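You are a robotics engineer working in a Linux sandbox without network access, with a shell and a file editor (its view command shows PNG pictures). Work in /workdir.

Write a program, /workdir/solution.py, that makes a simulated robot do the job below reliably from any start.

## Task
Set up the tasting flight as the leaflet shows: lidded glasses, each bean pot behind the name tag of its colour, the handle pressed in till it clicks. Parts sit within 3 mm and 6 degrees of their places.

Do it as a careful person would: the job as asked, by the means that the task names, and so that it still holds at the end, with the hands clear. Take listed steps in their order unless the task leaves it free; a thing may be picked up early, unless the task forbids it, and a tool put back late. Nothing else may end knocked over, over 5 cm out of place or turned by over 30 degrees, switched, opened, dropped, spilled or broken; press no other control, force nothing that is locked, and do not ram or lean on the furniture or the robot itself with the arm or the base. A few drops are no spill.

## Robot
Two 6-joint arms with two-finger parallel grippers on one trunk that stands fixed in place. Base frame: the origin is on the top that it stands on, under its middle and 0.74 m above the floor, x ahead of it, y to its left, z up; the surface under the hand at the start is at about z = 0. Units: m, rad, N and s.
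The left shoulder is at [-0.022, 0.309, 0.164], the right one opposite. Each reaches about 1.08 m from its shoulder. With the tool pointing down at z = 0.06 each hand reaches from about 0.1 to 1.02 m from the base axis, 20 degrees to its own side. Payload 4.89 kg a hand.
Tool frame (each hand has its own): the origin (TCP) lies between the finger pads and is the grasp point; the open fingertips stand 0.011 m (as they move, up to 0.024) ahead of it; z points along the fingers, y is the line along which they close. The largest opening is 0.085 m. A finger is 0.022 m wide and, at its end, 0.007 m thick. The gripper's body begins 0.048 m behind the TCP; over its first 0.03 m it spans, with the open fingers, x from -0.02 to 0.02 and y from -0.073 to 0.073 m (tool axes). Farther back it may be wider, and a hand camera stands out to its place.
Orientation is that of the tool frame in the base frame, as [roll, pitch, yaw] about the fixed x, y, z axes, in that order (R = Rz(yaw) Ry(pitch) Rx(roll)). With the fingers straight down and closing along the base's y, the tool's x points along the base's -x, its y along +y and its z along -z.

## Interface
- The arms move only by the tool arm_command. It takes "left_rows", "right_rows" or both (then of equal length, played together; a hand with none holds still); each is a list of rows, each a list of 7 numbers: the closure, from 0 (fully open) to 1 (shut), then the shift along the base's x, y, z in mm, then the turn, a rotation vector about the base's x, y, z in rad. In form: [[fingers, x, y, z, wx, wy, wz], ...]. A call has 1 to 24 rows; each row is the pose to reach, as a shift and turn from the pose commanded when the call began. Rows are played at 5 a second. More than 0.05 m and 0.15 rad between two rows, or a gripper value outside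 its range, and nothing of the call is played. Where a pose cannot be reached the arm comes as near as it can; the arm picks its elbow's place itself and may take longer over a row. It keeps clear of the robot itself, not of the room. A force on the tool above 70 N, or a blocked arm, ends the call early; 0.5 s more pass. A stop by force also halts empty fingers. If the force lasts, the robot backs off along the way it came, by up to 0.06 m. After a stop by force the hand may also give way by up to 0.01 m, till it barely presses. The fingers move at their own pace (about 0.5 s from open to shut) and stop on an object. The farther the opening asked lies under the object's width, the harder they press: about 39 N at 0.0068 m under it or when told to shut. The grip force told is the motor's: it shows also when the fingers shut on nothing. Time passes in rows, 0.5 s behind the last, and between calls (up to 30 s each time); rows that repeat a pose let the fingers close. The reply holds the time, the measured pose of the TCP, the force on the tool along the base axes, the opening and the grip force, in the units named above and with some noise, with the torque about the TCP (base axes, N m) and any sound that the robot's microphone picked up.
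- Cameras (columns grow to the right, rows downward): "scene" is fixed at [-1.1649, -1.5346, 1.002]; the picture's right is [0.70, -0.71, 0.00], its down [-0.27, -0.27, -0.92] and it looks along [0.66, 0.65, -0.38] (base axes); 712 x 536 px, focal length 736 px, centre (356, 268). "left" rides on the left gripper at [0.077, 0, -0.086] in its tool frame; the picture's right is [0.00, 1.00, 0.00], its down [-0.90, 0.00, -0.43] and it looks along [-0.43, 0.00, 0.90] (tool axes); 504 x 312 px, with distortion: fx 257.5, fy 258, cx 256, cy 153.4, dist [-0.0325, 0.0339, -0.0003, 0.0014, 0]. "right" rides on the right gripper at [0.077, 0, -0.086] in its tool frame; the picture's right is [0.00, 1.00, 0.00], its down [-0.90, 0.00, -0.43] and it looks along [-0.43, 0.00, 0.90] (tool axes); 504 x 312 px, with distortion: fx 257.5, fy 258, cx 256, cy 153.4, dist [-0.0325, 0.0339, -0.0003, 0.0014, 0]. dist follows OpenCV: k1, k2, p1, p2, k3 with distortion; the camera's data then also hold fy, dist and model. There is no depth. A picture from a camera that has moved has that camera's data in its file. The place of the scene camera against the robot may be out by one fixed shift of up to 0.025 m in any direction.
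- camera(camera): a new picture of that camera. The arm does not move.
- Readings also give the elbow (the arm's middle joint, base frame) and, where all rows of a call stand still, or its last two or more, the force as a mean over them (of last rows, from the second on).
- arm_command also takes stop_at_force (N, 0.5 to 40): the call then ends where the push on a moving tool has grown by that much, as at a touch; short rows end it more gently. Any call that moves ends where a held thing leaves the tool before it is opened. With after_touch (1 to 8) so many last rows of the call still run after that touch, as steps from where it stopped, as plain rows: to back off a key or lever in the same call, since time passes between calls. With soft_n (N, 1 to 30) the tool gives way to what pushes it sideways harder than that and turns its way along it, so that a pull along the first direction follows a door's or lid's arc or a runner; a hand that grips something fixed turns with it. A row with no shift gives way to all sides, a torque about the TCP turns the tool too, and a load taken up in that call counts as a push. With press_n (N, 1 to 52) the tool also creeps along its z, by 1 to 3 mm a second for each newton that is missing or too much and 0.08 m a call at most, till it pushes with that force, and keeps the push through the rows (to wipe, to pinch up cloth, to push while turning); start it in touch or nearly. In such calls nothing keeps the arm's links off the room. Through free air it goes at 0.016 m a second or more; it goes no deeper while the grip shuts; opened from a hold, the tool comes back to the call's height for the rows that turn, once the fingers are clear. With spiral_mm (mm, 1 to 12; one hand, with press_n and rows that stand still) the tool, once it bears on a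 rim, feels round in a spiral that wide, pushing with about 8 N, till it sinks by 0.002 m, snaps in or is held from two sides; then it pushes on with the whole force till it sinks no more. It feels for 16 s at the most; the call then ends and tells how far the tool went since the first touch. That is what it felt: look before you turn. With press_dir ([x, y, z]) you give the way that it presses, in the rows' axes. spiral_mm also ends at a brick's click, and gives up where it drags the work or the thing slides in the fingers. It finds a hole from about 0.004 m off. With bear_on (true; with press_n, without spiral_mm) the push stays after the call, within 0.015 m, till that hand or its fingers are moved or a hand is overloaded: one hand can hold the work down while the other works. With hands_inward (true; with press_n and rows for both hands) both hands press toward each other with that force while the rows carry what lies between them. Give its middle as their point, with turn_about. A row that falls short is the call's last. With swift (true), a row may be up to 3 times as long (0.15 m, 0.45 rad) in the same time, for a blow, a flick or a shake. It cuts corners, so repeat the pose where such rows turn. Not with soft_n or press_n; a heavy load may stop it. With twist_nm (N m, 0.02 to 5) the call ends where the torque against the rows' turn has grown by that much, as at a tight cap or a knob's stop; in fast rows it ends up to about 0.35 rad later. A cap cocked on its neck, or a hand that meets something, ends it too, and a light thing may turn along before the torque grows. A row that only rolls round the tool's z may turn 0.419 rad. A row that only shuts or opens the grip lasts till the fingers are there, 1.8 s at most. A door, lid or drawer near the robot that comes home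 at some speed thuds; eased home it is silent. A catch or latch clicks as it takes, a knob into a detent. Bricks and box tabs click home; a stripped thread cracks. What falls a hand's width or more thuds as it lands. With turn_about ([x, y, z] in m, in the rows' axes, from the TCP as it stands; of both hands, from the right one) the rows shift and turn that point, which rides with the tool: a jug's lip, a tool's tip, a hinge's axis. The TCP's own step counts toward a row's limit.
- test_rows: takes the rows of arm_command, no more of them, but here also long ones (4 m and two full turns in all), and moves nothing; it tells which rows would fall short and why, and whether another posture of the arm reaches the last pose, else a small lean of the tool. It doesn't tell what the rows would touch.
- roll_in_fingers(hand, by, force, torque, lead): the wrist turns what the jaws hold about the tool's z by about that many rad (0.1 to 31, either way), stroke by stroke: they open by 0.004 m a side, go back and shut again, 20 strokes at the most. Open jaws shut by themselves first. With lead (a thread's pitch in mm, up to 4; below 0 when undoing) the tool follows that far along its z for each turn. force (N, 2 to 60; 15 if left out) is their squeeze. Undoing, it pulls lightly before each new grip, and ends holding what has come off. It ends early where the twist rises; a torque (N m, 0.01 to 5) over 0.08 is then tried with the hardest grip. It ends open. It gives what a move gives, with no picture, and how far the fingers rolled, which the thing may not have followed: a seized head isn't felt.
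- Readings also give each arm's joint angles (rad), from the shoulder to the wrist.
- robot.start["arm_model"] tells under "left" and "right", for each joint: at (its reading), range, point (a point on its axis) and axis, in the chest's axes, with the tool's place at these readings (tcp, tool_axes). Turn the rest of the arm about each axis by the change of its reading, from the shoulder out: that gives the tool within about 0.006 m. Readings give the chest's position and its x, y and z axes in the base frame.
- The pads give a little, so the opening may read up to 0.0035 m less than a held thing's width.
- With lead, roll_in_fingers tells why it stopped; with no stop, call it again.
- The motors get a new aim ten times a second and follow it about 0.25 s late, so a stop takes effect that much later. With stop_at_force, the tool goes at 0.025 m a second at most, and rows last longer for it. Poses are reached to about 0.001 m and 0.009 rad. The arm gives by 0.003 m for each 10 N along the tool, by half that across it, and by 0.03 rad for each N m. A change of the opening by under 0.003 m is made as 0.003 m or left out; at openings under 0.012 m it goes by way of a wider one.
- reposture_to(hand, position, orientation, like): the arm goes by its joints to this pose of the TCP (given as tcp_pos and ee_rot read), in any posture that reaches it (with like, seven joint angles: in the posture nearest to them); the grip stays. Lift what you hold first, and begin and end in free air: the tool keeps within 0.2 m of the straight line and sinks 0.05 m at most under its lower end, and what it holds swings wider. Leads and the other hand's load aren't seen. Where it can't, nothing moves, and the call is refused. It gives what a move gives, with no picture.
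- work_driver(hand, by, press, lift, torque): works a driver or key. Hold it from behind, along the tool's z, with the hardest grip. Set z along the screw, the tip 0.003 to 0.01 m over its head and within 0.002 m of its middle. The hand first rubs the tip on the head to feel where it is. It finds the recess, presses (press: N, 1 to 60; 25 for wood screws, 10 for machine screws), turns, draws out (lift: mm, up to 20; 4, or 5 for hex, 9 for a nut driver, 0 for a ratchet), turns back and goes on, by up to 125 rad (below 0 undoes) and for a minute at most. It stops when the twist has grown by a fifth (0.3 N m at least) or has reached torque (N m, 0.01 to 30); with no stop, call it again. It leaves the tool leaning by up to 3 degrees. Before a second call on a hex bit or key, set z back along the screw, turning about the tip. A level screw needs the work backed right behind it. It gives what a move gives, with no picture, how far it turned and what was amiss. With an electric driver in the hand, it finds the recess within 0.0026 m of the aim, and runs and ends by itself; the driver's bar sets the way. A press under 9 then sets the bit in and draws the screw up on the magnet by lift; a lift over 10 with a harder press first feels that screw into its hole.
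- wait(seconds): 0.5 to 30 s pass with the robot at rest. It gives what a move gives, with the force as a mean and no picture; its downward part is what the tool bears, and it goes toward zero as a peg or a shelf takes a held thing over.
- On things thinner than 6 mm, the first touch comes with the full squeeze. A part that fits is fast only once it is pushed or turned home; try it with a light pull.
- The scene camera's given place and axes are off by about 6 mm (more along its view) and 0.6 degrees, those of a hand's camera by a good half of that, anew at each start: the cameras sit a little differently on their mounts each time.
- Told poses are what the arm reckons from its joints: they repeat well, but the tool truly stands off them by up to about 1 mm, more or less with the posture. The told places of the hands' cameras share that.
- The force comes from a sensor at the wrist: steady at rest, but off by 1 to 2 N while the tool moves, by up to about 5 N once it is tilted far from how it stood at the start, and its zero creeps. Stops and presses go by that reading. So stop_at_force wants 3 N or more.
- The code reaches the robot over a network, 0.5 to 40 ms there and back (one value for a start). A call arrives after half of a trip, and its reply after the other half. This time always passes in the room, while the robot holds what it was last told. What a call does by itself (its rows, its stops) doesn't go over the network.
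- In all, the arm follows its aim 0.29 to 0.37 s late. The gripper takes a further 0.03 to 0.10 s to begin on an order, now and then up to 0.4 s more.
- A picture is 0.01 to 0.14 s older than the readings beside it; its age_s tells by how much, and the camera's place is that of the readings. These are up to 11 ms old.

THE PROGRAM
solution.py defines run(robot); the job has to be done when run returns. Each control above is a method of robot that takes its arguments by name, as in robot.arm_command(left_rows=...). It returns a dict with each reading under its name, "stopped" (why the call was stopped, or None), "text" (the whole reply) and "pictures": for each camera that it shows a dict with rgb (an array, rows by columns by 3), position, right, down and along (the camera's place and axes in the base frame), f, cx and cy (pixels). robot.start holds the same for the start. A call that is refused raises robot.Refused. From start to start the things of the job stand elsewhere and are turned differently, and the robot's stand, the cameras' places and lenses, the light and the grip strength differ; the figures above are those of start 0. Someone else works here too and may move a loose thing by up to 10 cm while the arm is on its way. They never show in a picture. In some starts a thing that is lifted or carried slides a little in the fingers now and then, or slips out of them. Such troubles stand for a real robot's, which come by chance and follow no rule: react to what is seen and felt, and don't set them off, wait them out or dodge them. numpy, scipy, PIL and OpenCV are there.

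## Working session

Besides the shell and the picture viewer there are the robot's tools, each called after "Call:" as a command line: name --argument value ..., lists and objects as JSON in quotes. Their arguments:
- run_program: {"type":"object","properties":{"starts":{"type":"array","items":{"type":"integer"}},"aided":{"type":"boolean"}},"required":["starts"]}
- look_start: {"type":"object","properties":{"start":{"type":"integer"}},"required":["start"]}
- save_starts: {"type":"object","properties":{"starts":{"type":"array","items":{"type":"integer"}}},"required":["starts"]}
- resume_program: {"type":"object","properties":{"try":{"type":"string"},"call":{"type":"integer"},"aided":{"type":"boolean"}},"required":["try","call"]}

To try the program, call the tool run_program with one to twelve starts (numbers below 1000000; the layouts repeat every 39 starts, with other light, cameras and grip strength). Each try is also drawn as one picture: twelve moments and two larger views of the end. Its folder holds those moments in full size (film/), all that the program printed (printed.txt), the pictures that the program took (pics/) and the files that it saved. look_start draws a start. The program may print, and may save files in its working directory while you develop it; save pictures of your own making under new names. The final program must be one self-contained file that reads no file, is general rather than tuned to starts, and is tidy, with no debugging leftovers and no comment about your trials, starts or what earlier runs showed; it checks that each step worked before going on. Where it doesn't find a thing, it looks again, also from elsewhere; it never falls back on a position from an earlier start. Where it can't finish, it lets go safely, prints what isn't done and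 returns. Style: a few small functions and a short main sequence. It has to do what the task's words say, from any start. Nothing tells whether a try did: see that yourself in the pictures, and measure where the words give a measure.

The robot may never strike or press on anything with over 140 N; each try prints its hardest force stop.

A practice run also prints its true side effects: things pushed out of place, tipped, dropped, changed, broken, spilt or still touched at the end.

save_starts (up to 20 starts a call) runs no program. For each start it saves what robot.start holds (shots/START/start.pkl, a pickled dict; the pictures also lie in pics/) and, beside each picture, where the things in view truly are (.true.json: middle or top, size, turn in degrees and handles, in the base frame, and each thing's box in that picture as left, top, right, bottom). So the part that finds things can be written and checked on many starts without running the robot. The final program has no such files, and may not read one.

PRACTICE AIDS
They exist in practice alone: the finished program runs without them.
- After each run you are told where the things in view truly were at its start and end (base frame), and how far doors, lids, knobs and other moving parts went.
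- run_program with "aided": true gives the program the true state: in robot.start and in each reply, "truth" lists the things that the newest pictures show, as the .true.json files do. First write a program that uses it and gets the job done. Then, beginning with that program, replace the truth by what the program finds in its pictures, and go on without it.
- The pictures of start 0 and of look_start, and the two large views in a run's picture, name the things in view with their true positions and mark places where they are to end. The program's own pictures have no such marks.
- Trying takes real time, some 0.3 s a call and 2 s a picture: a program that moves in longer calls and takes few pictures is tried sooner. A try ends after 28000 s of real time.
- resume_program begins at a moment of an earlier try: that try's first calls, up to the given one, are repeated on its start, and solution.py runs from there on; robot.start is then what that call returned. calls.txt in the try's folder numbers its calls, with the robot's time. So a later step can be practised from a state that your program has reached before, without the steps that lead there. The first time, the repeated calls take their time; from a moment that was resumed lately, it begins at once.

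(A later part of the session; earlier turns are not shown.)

```bash
cd /workdir && ls && wc -l src/*.py && cat src/f_job.py
```

```text
A.pkl
build.sh
calls.py
devlib.py
ds.py
dv.py
exp
fake.py
geo.py
inhand.pkl
lay.py
mkplans.py
mkresume.py
mont.py
old
pics
plans.npy
reach.py
runs
shots
solution.py
src
start0
t1.py
t10.py
t11.py
t12.py
t13.py
t14.py
t15.py
t16.py
t17.py
t18.py
t19.py
t2.py
t20.py
t21.py
t22.py
t23.py
t24.py
t25.py
t26.py
t27.py
t28.py
t29.py
t3.py
t30.py
t31.py
t32.py
t33.py
t34.py
t35.py
t36.py
t37.py
t38.py
t39.py
t4.py
t40.py
t41.py
t42.py
t43.py
t44.py
t45.py
t46.py
t47.py
t48.py
t5.py
t6.py
t7.py
t8.py
t9.py
tab.py
tw.sh
v
   70 src/a_geo.py
  103 src/b_parts.py
  101 src/c_body.py
  202 src/d_see.py
  214 src/e_move.py
  490 src/f_job.py
   33 src/z_dev.py
 1213 total


# ---------------------------------------------------------------- finding the things

SURE, LIKELY = 0.55, 0.35  # the scores that it takes to find a thing, and to believe that it is still there
LOOKOUTS = ((0.31, 0.43, 0.3, pi, 0.4), (0.46, 0.33, 0.32, pi, 0), (0.45, 0.08, 0.32, pi, 0.3), (0.28, 0.12, 0.3, pi, 0.5))


def best_of(fits):
    return max(fits, key=lambda fit: fit[1], default=(None, 0.0))


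def take_over(hand):
    """Clears the table's air for this hand and swings it in on a short arm."""
    park(hand.other)
    if hand.parked:
        travel(hand, from_polar(hand.side, (0.3, 0, 0.32, 0, 0)), (0.3, 0.27, 0.33))


def tour(hand):
    """Views of the hand's half of the table."""
    take_over(hand)
    hand.opening, views = 0 if hand.load else NARROW, []
    for stance in LOOKOUTS:
        with suppress(Trouble):
            travel(hand, np.array(stance) * (1, hand.side, 1, hand.side, 1))
            views.append(hand.look())
    return views


def circle(hand, pose):
    """Views of a place from above it, with the hand turned between them."""
    take_over(hand)
    hand.opening, views = 0 if hand.load else NARROW, []
    spot = to_polar(hand.side, [*pose[:2, 3], 0.22, pi, 0])
    spot[0] = np.clip(spot[0], 0.33, 0.62)
    for spot[3] in (-2, 0, 2) if to_polar(hand.side, hand.stance)[3] < 0 else (2, 0, -2):
        for spot[2] in (0.22, 0.28, 0.34):
            with suppress(Trouble):
                travel(hand, from_polar(hand.side, spot))
                views.append(hand.look())
                break
    return views


def search(cell, views, part):
    """Looks for a part where nothing else is known to be. Tells whether it was found.

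    One that has gone astray may also be on the board or in its seat, and a glass may lie on its side.
    """
    astray = part.pose is not None

    def gap(thing, pose):
        return thing.distance(np.append((pose @ part.kind.middle)[:2, 3], 0.01))

    def free(pose):
        return all(gap(thing, pose) > 0.012 for thing in cell.known if not (astray and thing is cell.board))

    def spots(sought):
        return [raised(spot, BOARD_TOP * (gap(cell.board, spot) < 0)) for spot in guesses(views, sought) if free(spot)]

    fits = [locate(views, part, part.seat(cell.board.pose))] if astray else []
    if astray and part.kind is GLASS:
        near = [spot for spot in spots(Part(TIPPED, part.tint)) if offset(spot, part.pose) < 0.25]
        fits += [fit for fit in (match_tipped(views, part, spot) for spot in near[:8]) if free(fit[0])]
    for rank, spot in enumerate(spots(part)[:100]):
        if rank < 12 or best_of(fits)[1] < SURE:
            fit = locate(views, part, spot, (20, 14, *FAR) if part.kind is LEAFLET else FAR)
            fits += [fit] if free(fit[0]) else []
    pose, score = best_of(fits)
    note("search", part, score, pose if pose is None else (pose @ part.kind.middle)[:3, 3], sorted(round(fit[1], 2) for fit in fits)[-6:])
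    if score > (LIKELY if part.kind is LEAFLET else SURE):
        part.pose, part.lost = pose, False
    return not part.lost


def see_board(cell, views):
    """Takes the board's pose from its recesses and the parts that sit in them. Tells whether it was found."""
    board = cell.board

    def fit(guess, reaches):
        return locate(views, board, guess, reaches, [(part, part.seat(guess)) for part in cell.seated])

    pose, score = best_of(fit(board.pose, reaches) for reaches in (NEAR, (14, *FAR)))
    note("board", score, (pose - board.pose)[:2, 3] * 1000, wrap(yaw_of(pose) - yaw_of(board.pose)))
    if score < SURE and len(views) > 1:
        pose, score = best_of(fit(guess, (14, *FAR)) for guess in guesses(views, board)[:8])
        note("BOARD AGAIN", score)
    board.lost = score < SURE
    if not board.lost:
        board.pose = pose
        for part in cell.seated:
            part.pose = part.seat(pose)
    return not board.lost


def find(cell, part):
    """Looks for a lost thing with either hand: about its last place, over the whole table, then patch by patch."""
    hands = cell.ready
    nearby = (circle(hand, part.pose) for hand in hands if part.pose is not None)
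    patches = (circle(hand, flat(x, y * hand.side)) for hand in hands for x, y, *_ in LOOKOUTS)
    for views in filter(None, itertools.chain(nearby, map(tour, hands[::-1]), patches)):
        found = see_board(cell, views) if part is cell.board else search(cell, views, part)
        if found and not upright(part.pose):
            spot = part.pose @ inv(LYING)
            part.pose, score = match_tipped(views + circle(views[0].eye, spot), part, spot)
            part.lost = score < SURE
        if not part.lost:
            return
    raise Trouble(f"the {part} is nowhere to be seen")


def learn_camera(hand):
    """Looks over the table with one hand and fits its camera's mount to the board. Gives the views."""
    board = hand.cell.board
    for _ in range(3):
        hand.mount, views = np.eye(4), tour(hand)
        if not views:
            continue
        hand.wood = np.median(np.vstack([view.rgb[view.free > 0.99] for view in views]), 0)
        board.pose, _ = best_of(locate(views, board, guess) for guess in guesses(views, board)[:6])
        board.lost = board.pose is None
        if not board.lost:
            views += circle(hand, board.pose)
            score = calibrate(views, board)
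            note("calibrated", score)
            if score > 0.7:
                return views
    raise Trouble("the board was not seen clearly")


def survey(cell):
    """Looks over the table with both hands and finds the things on it."""
    for hand in cell.hands:
        hand.rise(max(0, 0.32 - hand.stance[2]))
    views = [view for hand in cell.hands[::-1] for view in learn_camera(hand)]
    for part in (cell.leaflet, *cell.kit[::-1]):
        search(cell, views, part)
        if part.lost: note("NOT FOUND", part)
    for part in (cell.leaflet, *cell.kit):
        with suppress(Trouble):
            if part.lost:
                find(cell, part)


# ---------------------------------------------------------------- picking

LIFT = 0.08


def grips(part):
    """The ways to hold a part: its pose in the tool frame, its width between the fingers and their opening before."""
    width, opening, tips = part.kind.grip

    def pinch(height, yaw, tilt, depth=0.008):
        return inv(tool_frame([0, 0, height, yaw, tilt]) @ frame((0, 0, depth - fingertip(width))))

    if part.kind is HANDLE:  # the hand leans to one side of it, so that the camera sees a foot past the bar
        for tilt, lean in itertools.product((0.6, 0.75), (0.25, -0.25)):
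            yield pinch(0, 0, tilt, 0.016) @ inv(frame((0, 0, BAR), (lean, 0, 0))), width, opening
    elif upright(part.pose):
        for tilt, yaw in itertools.product(0.15 * np.array(sorted(range(-6, 7), key=abs)), (0, pi) if part.kind is TAG else (0,)):
            yield pinch(tips + 0.008 * np.cos(tilt) + 0.011 * abs(np.sin(tilt)), yaw, tilt), width, opening
    else:
        for side in (1, -1):
            yield from ((pinch(0.035, 0, side * tilt), width, 0.06) for tilt in (0.6, 0.75, 0.9, 1.05, 1.3, 1.57, 1.85, 2.1))
            yield inv(frame((0, 0, 0.03), (side * pi / 2, 0, 0)) @ frame((0, 0, 0.002 - fingertip(0.06)))), 0.06, 0.075


def best_stance(hand, part, pose, grip, width):
    """The roomiest way to stand with a part at this pose and to rise from there. Gives its cost and the tool's pose."""
    turns = np.arange(0, 2 * pi, pi / 24 if part.kind.round else 2 * pi if part.kind is TAG else pi)
    tools = [pose @ flat(0, 0, 0, turn) @ inv(grip) for turn in turns]
    tools = [tool for tool in tools if abs(tool[2, 1]) < (0.5 if part.kind is HANDLE else 0.1) and tool[2, 2] < -0.45]
    if not tools:
        return np.inf, None
    stances = np.array([stance_of(raised(tool, height)) for tool in tools for height in (0, 0.025, 0.05, 0.075, 0.1)])
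    margin, room = gaps(hand, stances, width, part, other_at=parking(-hand.side))
    margin, room = margin.reshape(len(tools), -1).min(1), room.reshape(len(tools), 5, -1).min(1)
    radius, _, _, twist, _ = to_polar(hand.side, stances[::5]).T
    cost = (np.exp(-room / 0.006).sum(1) + 0.8 * np.exp(-margin / 0.01) + np.exp(-margin / 0.003) + np.abs(stances[::5, 4])
            + 2 * np.maximum(radius - 0.62, 0) + 0.04 * np.abs(twist) + 0.02 * np.abs(twist - to_polar(hand.side, hand.stance)[3]))
    for failed in hand.failed:
        cost += 2 * (np.abs(wrap(stances[::5] - failed)) < (0.02, 0.02, 1, 0.3, 0.2)).all(1)
    cost[(margin < 0) | (room.min(1) < WORKING_GAP)] = np.inf
    return cost.min(), tools[cost.argmin()]


def plan_grasp(cell, part, start, goal):
    """The hand, the tool's pose and the grip for taking a part so that it can also be set down at the goal, if any."""
    least, plan, hands = np.inf, None, [hand for hand in cell.ready if not hand.barred_by(part, goal)]
    for (grip, width, opening), hand in itertools.product(grips(part), hands):
        cost, tool = best_stance(hand, part, start, grip, opening)
        if cost + 0.25 * hand.parked < least:
            cost += 0.25 * hand.parked + best_stance(hand, part, goal, grip, width + 0.012)[0]
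            least, plan = (cost, (hand, tool, grip, width, opening)) if cost < least else (least, plan)
    return plan


def confirm(hand, part):
    """Looks whether a standing part is still where it is thought to be. Gives its pose."""
    if not upright(part.pose):
        return part.pose
    view = hand.look()
    pose, score = locate([view], part, part.pose)
    note("confirm", part, score, (pose - part.pose)[:2, 3] * 1000, wrap(yaw_of(pose) - yaw_of(part.pose)), hand.stance)
    if score < LIKELY or offset(pose, part.pose) > 0.004:
        part.lost = True
        hand.failed.append(hand.stance)
        raise Trouble(f"the {part} is not where it was")
    return pose


def see_handle(hand, view):
    """Takes from a view how the handle hangs from the fingers; it may have swung in them."""
    handle, bar = hand.load, flat(0, 0, BAR)
    pose, score = best_of(locate([view], handle, handle.pose @ bar @ frame(turn=(swing, 0, 0)) @ inv(bar), NEAR, pivot=handle.pose @ bar,
                                 priors=(0.002, 0.001, 0.002, 0.05, 0.02, 0.01)) for swing in (0, 0.05, -0.05))
    d = inv(handle.pose) @ pose; note("handle", score, apply(d, (LEG, 0, 0)) * 1000 - (LEG * 1000, 0, 0), apply(d, (0, 0, BAR)) * 1000 - (0, 0, BAR * 1000), turn_between(np.eye(4), d))
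    if score > LIKELY:
        handle.pose, hand.grip = pose, inv(hand.pose) @ pose


def see_load(hand, view):
    """Takes from a view how the load lies between the fingers; it may have slid down in them."""
    part = hand.load
    if part.kind is HANDLE:
        return see_handle(hand, view)

    def fit(slide, play):
        pose, score = locate([view], part, raised(part.pose, -slide), NEAR, pivot=flat(0, 0, 0, hand.stance[3]),
                             priors=(0.0007, 0.001, play, 0, 0, 0))
        return pose, score - 3 * abs((pose - part.pose)[2, 3])

    pose, score = fit(0, 0)
    slid, merit = best_of(fit(slide, 0.003) for slide in np.arange(0, 0.04, 0.004) if part.kind.round)
    note("load", score, (pose - part.pose)[:3, 3] * 1000, merit, slid if slid is None else (slid - part.pose)[:3, 3] * 1000)
    if merit > score + 0.02 and (part.pose - slid)[2, 3] > 0.0025:
        pose, score = slid, merit
        note("SLID", part, (part.pose - slid)[2, 3] * 1000)
    if score > SURE:
        part.pose, hand.grip = pose, inv(hand.pose) @ pose


def pick(cell, part, goal, look_twice=False):
    """Takes a part with a grip that suits its goal, and lifts it. Gives the hand that holds it."""
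    plan = plan_grasp(cell, part, part.pose, goal)
    if not plan:
        part.lost = True
        raise Trouble(f"there is no room to take the {part}")
    hand, tool, grip, width, opening = plan
    take_over(hand)
    hand.opening = opening
    travel(hand, stance_of(raised(tool, LIFT)))
    before, part.pose = part.pose, confirm(hand, part)
    tool = part.pose @ inv(before) @ tool
    hand.follow(hand.line(raised(tool, 0.002), 0.01), stop_at_force=6)
    if look_twice:
        confirm(hand, part)
    hand.follow(hand.line(tool))
    hand.set_fingers(0)
    note("shut", hand.width, (hand.pose - tool)[:3, 3] * 1000, turn_between(tool, hand.pose))
    if abs(hand.width - width) > 0.003:
        hand.set_fingers(opening)
        part.lost = True
        raise Trouble(f"the fingers missed the {part}")
    hand.load, hand.grip = part, frame(apply(inv(hand.pose), tool[:3, 3]) * (1, 0, 1)) @ grip
    hand.source = hand.pose @ hand.grip
    if hand.rise(0.03, stop_at_force=10):
        let_go(hand)
        raise Trouble(f"the {part} is stuck")
    hand.rise(LIFT - 0.03)
    if upright(part.pose):
        see_load(hand, hand.look())
    return hand


# ---------------------------------------------------------------- placing


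def line_up(hand):
    """Carries the load to just above its seat. Gives the tool's pose for when it is in."""
    cell, part = hand.cell, hand.load
    _, floor, depth = part.kind.seat
    cost, tool = best_stance(hand, part, part.seat(cell.board.pose), hand.grip, hand.width + 0.012)
    if cost == np.inf:
        raise Trouble(f"there is no room to set the {part} in")
    turn = flat(0, 0, 0, yaw_of(inv(part.seat(cell.board.pose)) @ tool @ hand.grip))
    travel(hand, stance_of(raised(tool, max(0.11 - floor, 0.05))))
    for close in (False, True):
        if close:
            hand.follow(hand.line(raised(tool, depth + 0.009), 0.01), stop_at_force=6)
        view = hand.look()
        see_load(hand, view)
        found = see_board(cell, [view])
        before, tool = tool, part.seat(cell.board.pose) @ turn @ inv(hand.grip)
        if not found or offset(tool, before) > 0.008:
            hand.failed.append(hand.stance)
            raise Trouble(f"the {part} is not over its seat")
    return tool


def set_in(hand, tool):
    """Lowers the load by feel, and feels round for the opening where it catches. Gives how high it stays."""
    if hand.load.kind is HANDLE:
        return twist_in(hand, tool)
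    hand.feel_down(tool)
    note("down", (hand.pose - tool)[:3, 3] * 1000, turn_between(tool, hand.pose), stance_of(tool))
    if hand.sink(tool, 8) > HOME:
        note("sunk", (hand.pose - tool)[:3, 3] * 1000)
        hand.play([hand.pose] * 3, press_n=8, spiral_mm=4, press_dir=DOWN)
        note("spiral", str(hand.cell.readings["stopped"])[30:70], (hand.pose - tool)[:3, 3] * 1000, hand.force)
    return (hand.pose - tool)[2, 3]


def twist_in(hand, tool):
    """Turns the handle step by step, pushing lightly in between, till one foot drops into its hole and then the other."""
    aim, unloaded, pivot = tool @ hand.grip, hand.force, 0
    height = hand.feel_down(tool)
    d = inv(aim) @ hand.load.pose; note("down", 0, apply(d, (LEG, 0, 0)) * 1000 - (LEG * 1000, 0, 0), turn_between(np.eye(4), d))
    for step in np.repeat((0, 0.009, -0.009, 0.009), (1, 2, 5, 6)):
        aim = aim @ flat(0, -pivot * step, 0, step)
        hand.play([raised(aim @ inv(hand.grip), height + 0.001)] * 2)
        height = hand.sink(aim @ inv(hand.grip), 6)
        if height < 0.007:
            break
        lean, _, push = (hand.force - unloaded) @ aim[:3, :3]
        if abs(lean) > max(3, 0.7 * push):  # the foot that still bears on the board pushes the hand toward the other
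            pivot = np.sign(lean) * LEG
        note("twist", yaw_of(inv(tool @ hand.grip) @ aim), height * 1000, lean, push, pivot, hand.cell.readings[f"{hand.name}_wrist_torque"] @ aim[:3, :3])
    d = inv(tool @ hand.grip) @ hand.load.pose; note("ended", apply(d, (LEG, 0, 0)) * 1000 - (LEG * 1000, 0, 0), turn_between(np.eye(4), d), (hand.force - unloaded) @ aim[:3, :3])
    return height if height < 0.007 else np.inf


def let_go(hand):
    hand.load = None
    hand.set_fingers(hand.width + 0.012)
    hand.rise(LIFT)


def set_down(hand, goal):
    """Sets the load down on the table or in its holder."""
    part = hand.load
    cost, tool = best_stance(hand, part, goal, hand.grip, hand.width + 0.012)
    if cost == np.inf:
        raise Trouble(f"there is no room to set the {part} down")
    travel(hand, stance_of(raised(tool, LIFT)))
    hand.follow(hand.line(raised(tool, 0.03)), stop_at_force=6)
    set_in(hand, tool)
    part.lost = True
    let_go(hand)


def clearings(cell):
    """The roomiest spots on the table between the things."""
    places = [thing.pose[:3, 3] * (1, 1, 0) for thing in cell.known]
    spots = np.unique([((first + second) / 2).round(2) for first, second in itertools.combinations(places, 2)], axis=0)
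    room = np.min([thing.distance(spots) for thing in cell.known]
                  + [norm(spots[:, :2] - ball[:2], axis=1) - 0.15 for ball in TRUNK], 0)
    return [flat(*spot) for spot in spots[np.argsort(-room)[:12:2]]]


def put_back(hand):
    """Sets any load down where it came from, or else in a clearing."""
    for goal in (hand.source, *clearings(hand.cell)) if hand.load else ():
        with suppress(Trouble):
            if hand.load:
                set_down(hand, goal)


def stand_up(cell, glass):
    """Stands a tipped glass in a clearing. Where it lies badly for that, it is only laid there the right way round."""
    spots = clearings(cell)
    beds = ((spot @ flat(0, 0, 0, yaw) @ LYING, spot) for spot in spots for yaw in np.arange(8) * pi / 4)
    for goal in itertools.chain(spots, (bed for bed, spot in beds if plan_grasp(cell, glass, bed, spot))):
        if plan_grasp(cell, glass, glass.pose, goal):
            note("STAND", goal[:3, 3], upright(goal))
            return set_down(pick(cell, glass, goal), goal)
    raise Trouble("there is no room to stand the glass up")


def sits(views, part):
    """Whether the views show a part on its seat."""
    pose, score = locate(views, part, part.pose)
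    note("check", part, score, (pose - part.pose)[:2, 3] * 1000)
    return score > LIKELY and offset(pose, part.pose) < (0.002 if part.kind.round else 0.003)


def inspect(hand, parts):
    """Looks at the board from three sides. Parts that don't sit on their seats count as lost. Gives these."""
    cell = hand.cell
    views = circle(hand, np.mean([part.pose for part in parts], 0))
    if not see_board(cell, views):
        find(cell, cell.board)
    amiss = [part for part in parts if not sits(views, part)]
    for part in amiss:
        part.seated, part.lost = False, True
    return amiss


def place(hand):
    """Sets the held part on its seat, lets go and makes sure that it sits there."""
    cell, part = hand.cell, hand.load
    cell.clicked = False
    if set_in(hand, line_up(hand)) > part.kind.seat[2] - 0.0035:
        raise Trouble(f"the {part} did not go in")
    part.pose = part.seat(cell.board.pose)
    let_go(hand)
    part.seated, view = True, hand.look()
    if not (see_board(cell, [view]) and sits([view], part)):
        note("DOUBT", part)
        if inspect(hand, [part]):
            raise Trouble(f"the {part} does not sit right")


def press_home(hand, handle):
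    """Presses on the handle's grip with shut fingers, till it has clicked."""
    top = tool_frame([*apply(handle.pose, (0, 0, HANDLE.size[2] + fingertip(0))), hand.stance[3], 0])
    hand.opening = 0
    travel(hand, stance_of(raised(top, 0.05)))
    hand.follow(hand.line(raised(top, 0.02), 0.01), stop_at_force=6)
    for _ in range(3):
        if hand.feel_down(top) < 0.004:
            hand.play([hand.pose] * 12, press_n=52, press_dir=DOWN)
            note("PRESSED", hand.cell.readings.get("heard"), (hand.pose - top)[:3, 3] * 1000, hand.cell.readings[f"{hand.name}_ft_force"])
        hand.rise(0.035)
        if hand.cell.clicked:
            return hand.rise(0.04)
    handle.seated = False
    raise Trouble("the handle does not click home")


# ---------------------------------------------------------------- the job

TRIES = 10


def bring(cell, part):
    """Puts one part on its seat, trying again after a hitch; after every second one with a new grasp."""
    for attempt in range(TRIES):
        try:
            for thing in (cell.board, part):
                if thing.lost:
                    find(cell, thing)
            if upright(part.pose) or cell.holder:
                return place(cell.holder or pick(cell, part, part.seat(cell.board.pose), attempt % 2 == 0))
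            stand_up(cell, part)
        except Trouble as trouble:
            note("TROUBLE", part, trouble)
            hand = cell.ready[0]
            with suppress(Trouble):
                hand.rise(np.clip(0.24 - hand.stance[2], 0, LIFT))
            if hand.load and part.kind is not HANDLE and (attempt % 2 or not upright(hand.source)):
                put_back(hand)
    raise Trouble(f"the {part} could not be put in place")


def set_up(cell, parts):
    """Brings the parts in their order, till a look over the board finds them all on their seats."""
    for _ in range(3):
        for part in parts:
            if not part.seated:
                bring(cell, part)
        if not inspect(cell.ready[0], [part for part in parts if part.kind in (LID, POT, TAG)]):
            return
        note("AUDIT", [str(part) for part in parts if not part.seated])
    raise Trouble("the parts don't stay on their seats")


def withdraw(cell):
    """Sets down what is still held and takes the hands away."""
    for hand in cell.ready:
        put_back(hand)
        with suppress(Trouble):
            park(hand)


def run(robot):
    cell = Cell(robot)
    try:
        survey(cell)
        *parts, handle = cell.kit
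        set_up(cell, parts)
        bring(cell, handle)
        press_home(cell.ready[0], handle)
        set_up(cell, parts)
        print("The tasting flight is set up.")
    except Trouble as trouble:
        print(f"Stopped: {trouble}. Not in place:", ", ".join(str(part) for part in cell.kit if not part.seated))
    withdraw(cell)
```

```bash
cd /workdir && cat src/e_move.py && cat exp/tw.py && cat mkresume.py tw.sh build.sh
```

```text
# ---------------------------------------------------------------- moving

FULL_OPENING, NARROW = 0.085, 0.02
SELF_GAP, PASSING_GAP, WORKING_GAP = 0.014, 0.025, 0.002
DOWN = [0, 0, -1]
HOME = 0.0014  # a load that comes to bear higher than this above its seat has caught on something


class Trouble(Exception):
    """A step did not go as planned."""


class Cell:
    """The robot, its latest readings and what is known of the things on the table."""

    def __init__(self, robot):
        self.robot, self.readings, self.clicked = robot, robot.start, False
        self.hands = [Hand(self, name) for name in SIDES]
        self.board, self.leaflet = Part(BOARD, "dark"), Part(LEAFLET, "white")
        self.kit = ([Part(GLASS, "clear", x) for x in COLUMNS] + [Part(LID, "white", x) for x in COLUMNS]
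                    + [Part(kind, colour, x) for kind in (POT, TAG) for colour, x in zip(COLOURS, COLUMNS)]
                    + [Part(HANDLE, "brass")])

    @property
    def known(self):
        return [part for part in (self.board, self.leaflet, *self.kit) if not part.lost]

    @property
    def seated(self):
        return [part for part in self.kit if part.seated]

    @property
    def ready(self):
        """The hands that are free to move, the one that is over the table first."""
        free = [hand for hand in self.hands if not (hand.parked and any(hand.barred_by(part, part.pose) for part in self.seated))]
        return sorted(free, key=lambda hand: hand.parked)

    @property
    def holder(self):
        return next((hand for hand in self.hands if hand.load), None)


class Hand:
    def __init__(self, cell, name):
        self.cell, self.name, self.side = cell, name, SIDES[name]
        self.mount, self.wood = np.eye(4), None  # the camera's true place against its told one; the table's colour
        self.opening = FULL_OPENING  # as asked
        self.load, self.grip, self.source = None, None, None  # the held part, its pose in the tool frame and before
        self.failed = []  # stances that it could not get to or see from

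    @property
    def other(self):
        return self.cell.hands[self.side > 0]

    @property
    def width(self):
        return min(self.cell.readings[f"{self.name}_grip_width"], FULL_OPENING)

    @property
    def pose(self):
        turn = Rotation.from_euler("xyz", self.cell.readings[f"{self.name}_ee_rot"]).as_rotvec()
        return frame(self.cell.readings[f"{self.name}_tcp_pos"], turn)

    @property
    def force(self):
        return np.array(self.cell.readings[f"{self.name}_ft_force"])

    @property
    def stance(self):
        return stance_of(self.pose)

    @property
    def parked(self):
        return self.side * to_polar(self.side, self.stance)[1] > PARKING[1] - 0.1

    def barred_by(self, part, pose):
        """Whether a part at this pose stands in the sweep of the arm's shoulder."""
        ridge = [(x * (part.kind is HANDLE), 0, part.kind.size[2]) for x in np.linspace(-LEG, LEG, 15)]
        x, y, z = (apply(pose, ridge) - base_of(self.side)).T
        return np.hypot(np.maximum(np.hypot(x, y) - 0.145, 0), z).min() < 0.09

    def rows(self, poses):
        start = self.pose
        rows = [[1 - self.opening / FULL_OPENING, *1000 * (pose - start)[:3, 3], *turn_between(start, pose)] for pose in poses]
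        return {f"{self.name}_rows": np.array(rows).tolist()}

    def play(self, poses, **options):
        """Goes through the poses, minding the load. Gives the reason if the robot stops early."""
        cell, load, width = self.cell, self.load, self.width
        try:
            cell.readings = cell.robot.arm_command(**self.rows(poses), **options)
        except cell.robot.Refused as refusal:
            raise Trouble(f"a move of the {self.name} hand was refused: {refusal}")
        cell.clicked |= any(sound in str(cell.readings.get("heard")) for sound in ("snap", "click"))
        if load:
            load.pose = self.pose @ self.grip
            if self.width < min(0.5 * width, 0.004) or "left the tool" in str(cell.readings["stopped"]):
                self.load, load.lost = None, True
                raise Trouble(f"the {load} slipped out of the fingers")
        return cell.readings["stopped"]

    def follow(self, poses, **options):
        """Goes through the poses and insists on reaching the last one."""
        for first in range(0, len(poses), 22):
            stretch = poses[first:first + 22] + poses[-1:] * (first + 22 >= len(poses))
            verdict = self.cell.robot.test_rows(**self.rows(stretch))["text"]
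            hitch = verdict if "fall short" in verdict else self.play(stretch, **options)
            if hitch or norm((self.pose - stretch[-1])[:3, 3]) > 0.005:
                self.failed.append(stance_of(poses[-1]))
                raise Trouble(f"the {self.name} hand did not arrive: {hitch or 'it is held up'}")

    def line(self, goal, step=0.03):
        start = self.pose
        shift, turn = (goal - start)[:3, 3], turn_between(start, goal)
        count = int(max(norm(shift), 0.3 * norm(turn)) / step) + 1
        return [frame(start[:3, 3] + share * shift, share * turn) @ frame(-start[:3, 3]) @ start
                for share in np.arange(1, count + 1) / count]

    def rise(self, height, **options):
        return self.play(self.line(raised(self.pose, height), 0.02), **options)

    def feel_down(self, goal):
        """Goes over a pose and straight down till something bears the tool. Gives how far above the pose that is."""
        top = (self.pose - goal)[2, 3]
        poses = [raised(goal, height) for height in (top, top, *np.arange(top, -0.012, -0.002))]
        if not any(self.play(poses[first:first + 24], stop_at_force=5) for first in range(0, len(poses), 24)):
            raise Trouble(f"the {self.name} hand met nothing on its way down")
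        return (self.pose - goal)[2, 3]

    def sink(self, goal, force):
        """Goes over a pose while pushing down, till the tool sinks no more. Gives how far above the pose that is."""
        height, before = (self.pose - goal)[2, 3], np.inf
        while HOME < height < before - 0.001:
            self.play(self.line(raised(goal, height), 0.0012) + [raised(goal, height)] * 2, press_n=force, press_dir=DOWN)
            height, before = (self.pose - goal)[2, 3], height
        return height

    def set_fingers(self, opening):
        self.opening = opening
        self.play([self.pose] * 4)

    def balls(self, stances=None):
        """The balls of the hand with its load, of the upper arm and of the forearm."""
        stances = self.stance if stances is None else stances
        return (placed_balls(hand_balls(self.width), stances), *arm_balls(self.side, stances)[:2])

    def look(self):
        picture = self.cell.robot.camera(camera=self.name)["pictures"][self.name]
        fingers, *arm = (group[0] for group in self.balls())
        balls = np.vstack([TRUNK, fingers[:-7], *arm, *(group[0] for group in self.other.balls())])
        return View(self, picture, balls, [part for part in self.cell.known if part.kind.grip])


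PARKING = np.array([0.58, 2.1, 0.33, 0, 0])  # the left arm's, as to_polar gives it


def parking(side):
    return from_polar(side, PARKING * (1, side, 1, 1, 1))


def ball_gap(first, second):
    """The least gap between two sets of balls, for each stance."""
    offsets = first[..., :, None, :3] - second[..., None, :, :3]
    return (norm(offsets, axis=-1) - first[..., :, None, 3] - second[..., None, :, 3]).min((-1, -2))


def gaps(hand, stances, width, part=None, carried=False, other_at=None):
    """For each stance: the margin to the robot's own limits, and the gap to the table and each thing but the part."""
    own = hand_balls(width)
    if carried:
        own = np.vstack([own, np.pad(apply(hand.grip, part.kind.solid), ((0, 0), (0, 1)))])
    tool, (upper, fore, span) = placed_balls(own, stances), arm_balls(hand.side, stances)
    other = np.vstack([group[0] for group in hand.other.balls(other_at)])
    polar = to_polar(hand.side, stances)
    margin = np.min([ball_gap(tool, np.vstack([TRUNK, other])) - SELF_GAP, ball_gap(tool, upper) - SELF_GAP,
                     ball_gap(np.hstack([upper[:, 3:], fore]), np.vstack([MAST, other])) - SELF_GAP,
                     span - 0.162, 0.79 - span, polar[:, 0] - 0.18, 0.1 * (2.95 - np.abs(polar[:, 3]))], 0)
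    balls = np.hstack([tool, fore])
    room = [balls[..., 2]] + [thing.distance(balls[..., :3]) for thing in hand.cell.known if thing is not part]
    return margin, (np.array(room) - balls[..., 3]).min(2).T


def sweep(side, corners, pace):
    """Stances from corner to corner, the arm swinging about its base; pace is a share of the longest step."""
    stances = []
    for first, second in zip(corners, corners[1:]):
        fine = from_polar(side, np.linspace(first, second, 60))
        steps = np.diff(fine, axis=0)
        effort = np.append(0, np.cumsum(np.maximum(norm(steps[:, :3], axis=1) / 0.045, norm(steps[:, 3:], axis=1) / 0.13)))
        marks = np.linspace(0, effort[-1], int(effort[-1] / pace) + 2)
        stances += list(np.column_stack([np.interp(marks, effort, column) for column in fine.T])) * int(effort[-1] > 0.01)
    return np.array(stances or [from_polar(side, corners[-1])])


def travel(hand, goal, radii=(None, 0.3, 0.42), lowest=0.0):
    """Takes the hand to a stance: up, across at the lowest height that is clear, and down."""
    start, end = to_polar(hand.side, hand.stance), to_polar(hand.side, goal)
    for height, radius in itertools.product(np.arange(max(min(start[2], end[2]), lowest), 0.5, 0.02), radii):
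        corners = np.array([start, start, end, end])
        corners[:, 2], corners[1:3, 0] = np.maximum(corners[:, 2], height), radius or corners[1:3, 0]
        stances = sweep(hand.side, corners, 0.5)
        margin, room = gaps(hand, stances, max(hand.width, hand.opening or 0), hand.load, hand.load is not None)
        if margin.min() > min(margin[0], margin[-1].clip(0), 0.003) - 0.003 and room.min() > PASSING_GAP:
            first, *rest = map(tool_frame, sweep(hand.side, [*corners, end], 1))
            return hand.follow(hand.line(first) + rest)
    raise Trouble(f"no clear way for the {hand.name} hand")


def park(hand):
    """Draws the arm in and swings it back, out of the other's way."""
    if not hand.parked:
        travel(hand, parking(hand.side), (0.3, 0.27, 0.33), 0.3)

def _run(robot):
    cell = Cell(robot); survey(cell); part = cell.kit[-1]
    hand = pick(cell, part, part.seat(cell.board.pose), True)
    for a, e, w in ((0, 0, 0), (0, 0, 0), (0, 0.003, 0), (0, 0, 0), (0, -0.012, 0), (0, 0, 0), (0.0015, 0, 0), (-0.0015, 0, 0)):
        tool = line_up(hand); t0 = cell.readings["time"]; b = cell.board.pose
        h = twist_in(hand, tool @ hand.grip @ flat(a, e, 0, w) @ inv(hand.grip))
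        note("TRIAL", a, e, w, "height", h * 1000, "took", cell.readings["time"] - t0, b[:2, 3])
        hand.rise(0.08)
    bring(cell, part); press_home(hand, part); withdraw(cell)
"""mkresume.py RUN_startS picture_index [extra.py]: builds a solution.py that goes on from that picture; prints the call number."""
import sys,pickle,subprocess,base64,os
run,i=sys.argv[1],int(sys.argv[2])
D=pickle.load(open(f'runs/{run}/log.pkl','rb')); l=D['log'][i]
calls=[int(x.split()[0]) for x in open(f'runs/{run}/calls.txt') if x.split()[-1]=='camera']
calls=calls[-len(D['log']):]
print('call',calls[i],'hand',l['hand'],'load',l['load'],'time',l['last']['time'])
L=lambda a: None if a is None else a.tolist()
state=dict(eyes={h:(L(m),L(w)) for h,(m,w) in D['eyes'].items()},poses=[L(p) for p in l['poses']],columns=l['columns'],hand=l['hand'],load=l['load'],grip=L(l['grip']))
subprocess.run('./build.sh')
open('solution.py','a').write(f'''
_STATE={state!r}
def survey(cell):
    cell.readings=cell.robot.wait(seconds=0.5)
    for h in cell.hands:
        h.mount,h.wood=map(np.array,_STATE['eyes'][h.name]); h.opening=h.width
    for p,q,c in zip(_parts(cell),_STATE['poses'],_STATE['columns']): p.pose,p.lost,p.seated=None if q is None else np.array(q),q is None,c is not None
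    if _STATE['load'] is not None:
        h=[h for h in cell.hands if h.name==_STATE['hand']][0]; h.load,h.grip,h.opening=_parts(cell)[_STATE['load']],np.array(_STATE['grip']),0; h.source=h.load.pose; h.load.pose=h.pose@h.grip
'''+(open(sys.argv[3]).read() if sys.argv[3:] else ''))
grep "twist\|down\|TRIAL" runs/$1/notes.txt | sed 's/[][]/ /g' | awk '/twist/ {printf "%.0f:%.1f,%.0f/%.0f,%s,%.1f  ", $4*1000,$5,$6,$7,($8>0?"+":($8<0?"-":"o")),$11; next} /down/ {printf "\nDOWN %s h%.1f: ", $4,$7; next} {printf "\n"$0}'
#!/bin/bash
cd /workdir
if [ "$1" = final ]; then cat src/[a-y]_*.py | grep -v 'note("' > solution.py; else cat src/[a-z]_*.py > solution.py; fi
python3 -c "import solution"
```

```bash
cd /workdir && cat src/a_geo.py src/b_parts.py src/c_body.py src/z_dev.py
```

```text
"""Sets up the tasting flight: glasses, lids, bean pots, name tags and handle, in the leaflet's order."""
import itertools
from contextlib import suppress
from dataclasses import dataclass
from functools import cached_property

import cv2
import numpy as np
from numpy import pi
from numpy.linalg import inv, norm
from scipy.spatial import ConvexHull
from scipy.spatial.transform import Rotation

# ---------------------------------------------------------------- geometry


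def frame(position=(0, 0, 0), turn=(0, 0, 0)):
    """A 4x4 transform from a position and a rotation vector."""
    pose = np.eye(4)
    pose[:3, :3], pose[:3, 3] = Rotation.from_rotvec(turn).as_matrix(), position
    return pose


def flat(x, y, z=0.0, yaw=0.0):
    return frame((x, y, z), (0, 0, yaw))


def apply(pose, points):
    return np.asarray(points) @ pose[:3, :3].T + pose[:3, 3]


def raised(pose, height):
    return flat(0, 0, height) @ pose


def turn_between(first, second):
    """The rotation vector, in the base's axes, that turns the first pose into the second."""
    return Rotation.from_matrix(second[:3, :3] @ first[:3, :3].T).as_rotvec()


def yaw_of(pose):
    return np.arctan2(pose[1, 0], pose[0, 0])


def upright(pose):
    return pose[2, 2] > 0.9


def offset(first, second):
    """The level distance between two poses."""
    return norm((first - second)[:2, 3])


def wrap(angle):
    return (angle + pi) % (2 * pi) - pi


def cylinder(diameter, low, high, x=0.0, y=0.0):
    angles = np.linspace(0, 2 * pi, 48, endpoint=False)
    return np.array([(x + diameter / 2 * np.cos(a), y + diameter / 2 * np.sin(a), z)
                     for z in {low, high} for a in angles])


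def box(length, width, low, high, x=0.0, y=0.0):
    return np.array(list(itertools.product((x - length / 2, x + length / 2),
                                           (y - width / 2, y + width / 2), {low, high})))


def rod(diameter, left, right, z):
    return cylinder(diameter, left, right)[:, ::-1] + (0, 0, z)


# ---------------------------------------------------------------- the kit (m; origins at the foot's middle)

COLOURS = ("red", "orange", "purple", "green")  # the leaflet's order, left to right from the board's front
COLUMNS = (-0.105, -0.035, 0.035, 0.105)
BOARD_TOP = 0.022
LEG, BAR = 0.163, 0.151  # how far the handle's legs are from its middle, and its bar above its feet

# How a surface differs from the table's wood: RGB weights, and how strictly the hue has to agree.
TINTS = {"dark": ((-0.6, -0.6, -0.6), 0), "clear": ((-0.71, 0, 0.71), 0), "white": ((-0.63, -0.13, 0.76), 1),
         "brass": ((0.6, 0.17, -0.77), 0), "red": ((0.81, -0.5, -0.31), 1.5), "orange": ((0.7, 0.02, -0.72), 1.5),
         "purple": ((-0.32, -0.49, 0.81), 2), "green": ((-0.59, 0.78, -0.19), 0.5)}


@dataclass(eq=False)
class Kind:
    name: str
    size: tuple  # length, width and height
    pieces: list  # convex point sets whose outlines show in a picture
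    contrast: tuple  # least and most tint that it shows
    seen_at: float  # the height at which it is looked for from above
    headings: tuple = (0,)  # the yaws that it is looked for in, in degrees; one for a round thing
    hollows: tuple = ()  # pieces that lack the tint
    rest: float = 0  # the height of its foot where it waits
    holder: float = 0  # the height of the holder that it waits in
    grip: tuple = None  # its width between the fingers, their opening before, and the height of their tips
    seat: tuple = None  # y on the board, height of the foot when seated, and how deep it goes in

    @property
    def round(self):
        return len(self.headings) == 1

    @property
    def middle(self):
        return flat(0, 0, self.size[2] / 2)

    @cached_property
    def solid(self):
        """The corners of a convex body that holds the thing."""
        length, width, height = self.size
        if self.name == "leaflet":
            return self.pieces[0]
        return cylinder(length, 0, height)[::3] if self.round else box(length, width, 0, height)

    @cached_property
    def faces(self):
        return np.unique(ConvexHull(self.solid).equations.round(5), axis=0)


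RECESSES = ([cylinder(0.0488, BOARD_TOP, BOARD_TOP, x, 0.036) for x in COLUMNS]
            + [cylinder(0.0327, BOARD_TOP, BOARD_TOP, x, -0.018) for x in COLUMNS]
            + [box(0.0448, 0.0048, BOARD_TOP, BOARD_TOP, x, -0.054) for x in COLUMNS]
            + [cylinder(0.0084, BOARD_TOP, BOARD_TOP, x, 0.036) for x in (-LEG, LEG)])
BOARD = Kind("board", (0.36, 0.14, BOARD_TOP), RECESSES, (0.2, 2), BOARD_TOP, range(0, 360, 4))
LEAFLET = Kind("leaflet", (0.42, 0.193, 0.265), [np.vstack([box(0.42, 0.193, 0, 0), box(0.42, 0, 0.265, 0.265, 0, 0.038)])],
               (0.12, 2), 0, range(-140, -40, 3))
GLASS = Kind("glass", (0.048, 0.048, 0.06), [cylinder(0.0485, 0.001, 0.06)], (0.04, 0.25), 0.005,
             grip=(0.048, 0.072, 0.022), seat=(0.036, 0.012, 0.01))
LID = Kind("lid", (0.051, 0.051, 0.027), [cylinder(0.051, 0.007, 0.011)], (0.15, 2), 0.01,
           grip=(0.016, 0.04, 0.0135), seat=(0.036, 0.065, 0.007))
POT = Kind("pot", (0.032, 0.032, 0.032), [cylinder(0.032, 0, 0.032)], (0.06, 2), 0.032,
           hollows=[cylinder(0.0275, 0.0315, 0.0315)], grip=(0.032, 0.052, 0.015), seat=(-0.018, 0.013, 0.009))
TAG = Kind("tag", (0.044, 0.004, 0.04), [box(0.044, 0.004, 0, 0.04)], (0.08, 2), 0.033, range(-180, 0, 10),
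           rest=0.003, holder=0.014, grip=(0.004, 0.016, 0.021), seat=(-0.054, 0.01, 0.012))
HANDLE = Kind("handle", (0.335, 0.022, 0.162),
              [rod(0.022, -0.05, 0.05, BAR), rod(0.008, -0.14, -0.05, BAR), rod(0.008, 0.05, 0.14, BAR),
               cylinder(0.008, 0, 0.13, -LEG), cylinder(0.008, 0, 0.13, LEG)], (0.08, 2), 0.155, range(-180, 0, 3),
              rest=0.004, holder=0.024, grip=(0.022, 0.05, 0.135), seat=(0.036, 0.007, 0.015))

# A glass on its side: how it shows from above, its pose with its middle over the origin, and the layers of its tint.
TIPPED = Kind("glass", GLASS.size, GLASS.pieces, (0.12, 0.45), 0.024)
LYING = frame((0, 0.03, 0.024), (pi / 2, 0, 0))
LAYERS = ((cylinder(0.048, 0, 0.06), 0.14), (cylinder(0.043, 0.01, 0.06), 0.15), (cylinder(0.043, 0.06, 0.06), -0.11))


@dataclass(eq=False)
class Part:
    kind: Kind
    tint: str
    column: float = 0  # x of its seat on the board
    pose: np.ndarray = None  # where it was last known to be
    lost: bool = True
    seated: bool = False

    def __str__(self):
        return f"{self.tint} {self.kind.name}" if self.tint in COLOURS else self.kind.name

    def seat(self, board_pose):
        return board_pose @ flat(self.column, *self.kind.seat[:2])

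    def distance(self, points):
        """About how far points are from the thing; below zero inside it."""
        faces = self.kind.faces @ inv(self.pose)
        return (points @ faces[:, :3].T + faces[:, 3]).max(-1)

    def outlines(self, pose):
        """The pieces at a pose, less what is sunk in a holder or the board, each with the sign of its tint."""
        if not upright(pose):
            return [(apply(pose, piece), 1) for piece in self.kind.pieces]
        level = BOARD_TOP if pose[2, 3] > 0.006 else self.kind.holder
        return [(np.maximum(apply(pose, piece), (-np.inf, -np.inf, level)), sign)
                for pieces, sign in ((self.kind.pieces, 1), (self.kind.hollows, -1)) for piece in pieces]


# ---------------------------------------------------------------- the robot's body
# A stance is [x, y, z, yaw, tilt] of the TCP: fingers down, tilted about the line along which they close.

SIDES = {"left": 1, "right": -1}
WRIST, OFFSET, SHOULDER_Z, UPPER_ARM, FOREARM = 0.2421, 0.134, 0.164, 0.425, 0.392


def tool_axes(stances):
    """The tool's x, y and z axes for each stance."""
    yaw, tilt = np.asarray(stances, float)[..., 3:4], np.asarray(stances, float)[..., 4:5]
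    ahead = np.concatenate([np.cos(yaw), np.sin(yaw), 0 * yaw], -1)
    up = np.array([0, 0, 1.0])
    return np.cos(tilt) * ahead + np.sin(tilt) * up, np.cross(ahead, up), np.sin(tilt) * ahead - np.cos(tilt) * up


def tool_frame(stance):
    pose = frame(stance[:3])
    pose[:3, :3] = np.column_stack(tool_axes(stance))
    return pose


def stance_of(pose):
    return np.array([*pose[:3, 3], np.arctan2(pose[0, 1], -pose[1, 1]), np.arctan2(pose[2, 0], -pose[2, 2])])


def base_of(side):
    return np.array([0.06, 0.42 * side, SHOULDER_Z])


def to_polar(side, stances):
    """Stances as the wrist's radius, the arm's heading, height, the hand's twist and tilt."""
    stances = np.asarray(stances, float)
    x, y, _ = (stances[..., :3] - WRIST * tool_axes(stances)[2] - base_of(side)).T
    radius = np.maximum(np.hypot(x, y), OFFSET)
    heading = np.arctan2(y, x) + side * np.arcsin(OFFSET / radius)
    return np.stack([radius, heading, stances[..., 2], wrap(stances[..., 3] - pi - heading), stances[..., 4]], -1)


def from_polar(side, polar):
    radius, heading, z, twist, tilt = np.asarray(polar, float).T
    bearing, yaw = heading - side * np.arcsin(OFFSET / radius), heading + twist + pi
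    x = base_of(side)[0] + radius * np.cos(bearing) + WRIST * np.sin(tilt) * np.cos(yaw)
    y = base_of(side)[1] + radius * np.sin(bearing) + WRIST * np.sin(tilt) * np.sin(yaw)
    return np.stack([x, y, z, yaw, tilt], -1)


def fingertip(width):
    """How far the fingertips stand ahead of the TCP at an opening."""
    return np.sqrt(0.057 ** 2 - (width / 2 - 0.006) ** 2) - 0.0325


def hand_balls(width):
    """Balls [x, y, z, radius] that fill the hand, in the tool frame; the last two are the camera."""
    half, tip = width / 2, fingertip(width)
    finger = [(x, half + 0.004, tip - back, 0.0055) for x in (-0.006, 0.006) for back in (0.0045, 0.013, 0.022)]
    finger += [(0, half + 0.007, tip - 0.032, 0.012), (0, half + 0.016, tip - 0.052, 0.019),
               (0, half / 2 + 0.036, -0.066, 0.021)]
    return np.array(finger + [(x, -y, z, r) for x, y, z, r in finger]
                    + [(0, 0, -back, 0.045) for back in (0.1, 0.14, 0.19, 0.24, 0.28)]
                    + [(0.052, 0, -0.11, 0.015), (0.082, 0, -0.098, 0.023)])


def arm_balls(side, stances):
    """Balls along the upper arm, and along the forearm and wrist, for each stance."""
    stances = np.atleast_2d(stances)
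    heading, along = to_polar(side, stances)[:, 1:2], tool_axes(stances)[2]
    ahead = np.hstack([np.cos(heading), np.sin(heading), 0 * heading])
    inward = side * np.cross(ahead, [0, 0, 1])
    link = side * np.cross(inward, along)
    wrist = stances[:, :3] - WRIST * along
    knee = wrist - 0.1 * link / np.linalg.norm(link, axis=1, keepdims=True)
    shoulder = base_of(side) + OFFSET * inward
    out, up = np.sum((knee - shoulder) * ahead, 1, keepdims=True), knee[:, 2:] - SHOULDER_Z
    span = np.hypot(out, up)
    lift = np.arctan2(up, out) + np.arccos(np.clip((UPPER_ARM ** 2 + span ** 2 - FOREARM ** 2) / (2 * UPPER_ARM * span), -1, 1))
    elbow = shoulder + UPPER_ARM * (np.cos(lift) * ahead + np.sin(lift) * [0, 0, 1])

    def chain(start, end, count, radius):
        centres = np.linspace(start, end, count, axis=1)
        return np.concatenate([centres, np.full((len(stances), count, 1), radius)], 2)

    upper = np.hstack([chain(shoulder, shoulder + 0.02 * inward, 2, 0.065), chain(shoulder, elbow, 9, 0.06)])
    fore = np.hstack([chain(elbow - 0.127 * inward, knee - 0.127 * inward, 7, 0.055),
                      chain(knee - 0.127 * inward, knee, 3, 0.05)])
    return upper, fore, span[:, 0]


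def placed_balls(balls, stances):
    """Balls of the tool frame, carried to each stance."""
    stances = np.atleast_2d(stances)
    centres = stances[:, None, :3] + balls[:, :3] @ np.stack(tool_axes(stances), 1)
    return np.concatenate([centres, np.broadcast_to(balls[:, 3:], centres.shape[:2] + (1,))], 2)


BASES = np.array([(0.06, 0.42 * side, z, 0.087) for side in (1, -1) for z in (0.02, 0.07, 0.12, 0.17)])
MAST = np.array([(0, 0, 0.02, 0.052), (0, 0, 0.07, 0.036)]
                + [(x, y, 0.117, 0.014) for x in np.arange(-0.1, 0.07, 0.02) for y in (-0.012, 0.012)]
                + [(-0.2 * t, 0, 0.125 + 0.7 * t, 0.021) for t in np.linspace(0, 1, 24)])
TRUNK = np.vstack([BASES, MAST])


import pickle, time, traceback
_LOG, _CELL, _NOTES, _CALLS = [], [], [], []
def note(*a):
    np.set_printoptions(suppress=True, precision=4, linewidth=200)
    t = _CELL[0].readings.get('time', 0) if _CELL else 0
    _NOTES.append(" ".join([f"[{t:.0f} p{len(_LOG)}]", *[f"{x:.3g}" if isinstance(x, float) else str(x) for x in a]]).replace("np.float64", ""))
    if str(a[0]).isupper(): print(_NOTES[-1][:150], flush=True)
    open('notes.txt', 'a').write(_NOTES[-1] + '\n')
def _parts(c): return [c.board, c.leaflet, *c.kit]
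class _Spy:
    def __init__(s, r): s.r = r; s.start = r.start; s.Refused = r.Refused
    def __getattr__(s, k): return getattr(s.r, k)
    def arm_command(s, **k):
        r = s.r.arm_command(**k); _CALLS.append((len(_LOG), k, {a: b for a, b in r.items() if a != 'pictures'})); return r
    def camera(s, camera):
        r = s.r.camera(camera=camera); c = _CELL[0]; h = [h for h in c.hands if h.name == camera][0]
        _LOG.append(dict(hand=camera, tag='', pic=r['pictures'][camera], truth=r.get('truth'), last={k: v for k, v in c.readings.items() if k != 'pictures'},
                         mount=h.mount, wood=h.wood, load=_parts(c).index(h.load) if h.load else None, grip=h.grip,
                         poses=[None if p.lost else p.pose for p in _parts(c)], columns=[p.column if p.seated else None for p in _parts(c)]))
        return r
_init = Cell.__init__
def _i(s, robot): _init(s, robot); _CELL[:] = [s]
Cell.__init__ = _i
_run = run
def run(robot):
    t0 = time.time()
    try: _run(_Spy(robot))
    except Exception: print(traceback.format_exc()[-900:])
    for l in _LOG: l['pic'] = dict(l['pic'], rgb=cv2.imencode('.jpg', l['pic']['rgb'], [cv2.IMWRITE_JPEG_QUALITY, 98, cv2.IMWRITE_JPEG_SAMPLING_FACTOR, cv2.IMWRITE_JPEG_SAMPLING_FACTOR_444])[1])
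    pickle.dump(dict(log=_LOG, calls=_CALLS, eyes={h.name: (h.mount, h.wood) for h in _CELL[0].hands}), open('log.pkl', 'wb'))
    print('left', len(_CELL[0].kit) - len(_CELL[0].seated), 'real', round(time.time() - t0), 'cpu', round(time.process_time()), 'sim', _CELL[0].readings.get('time'))
```

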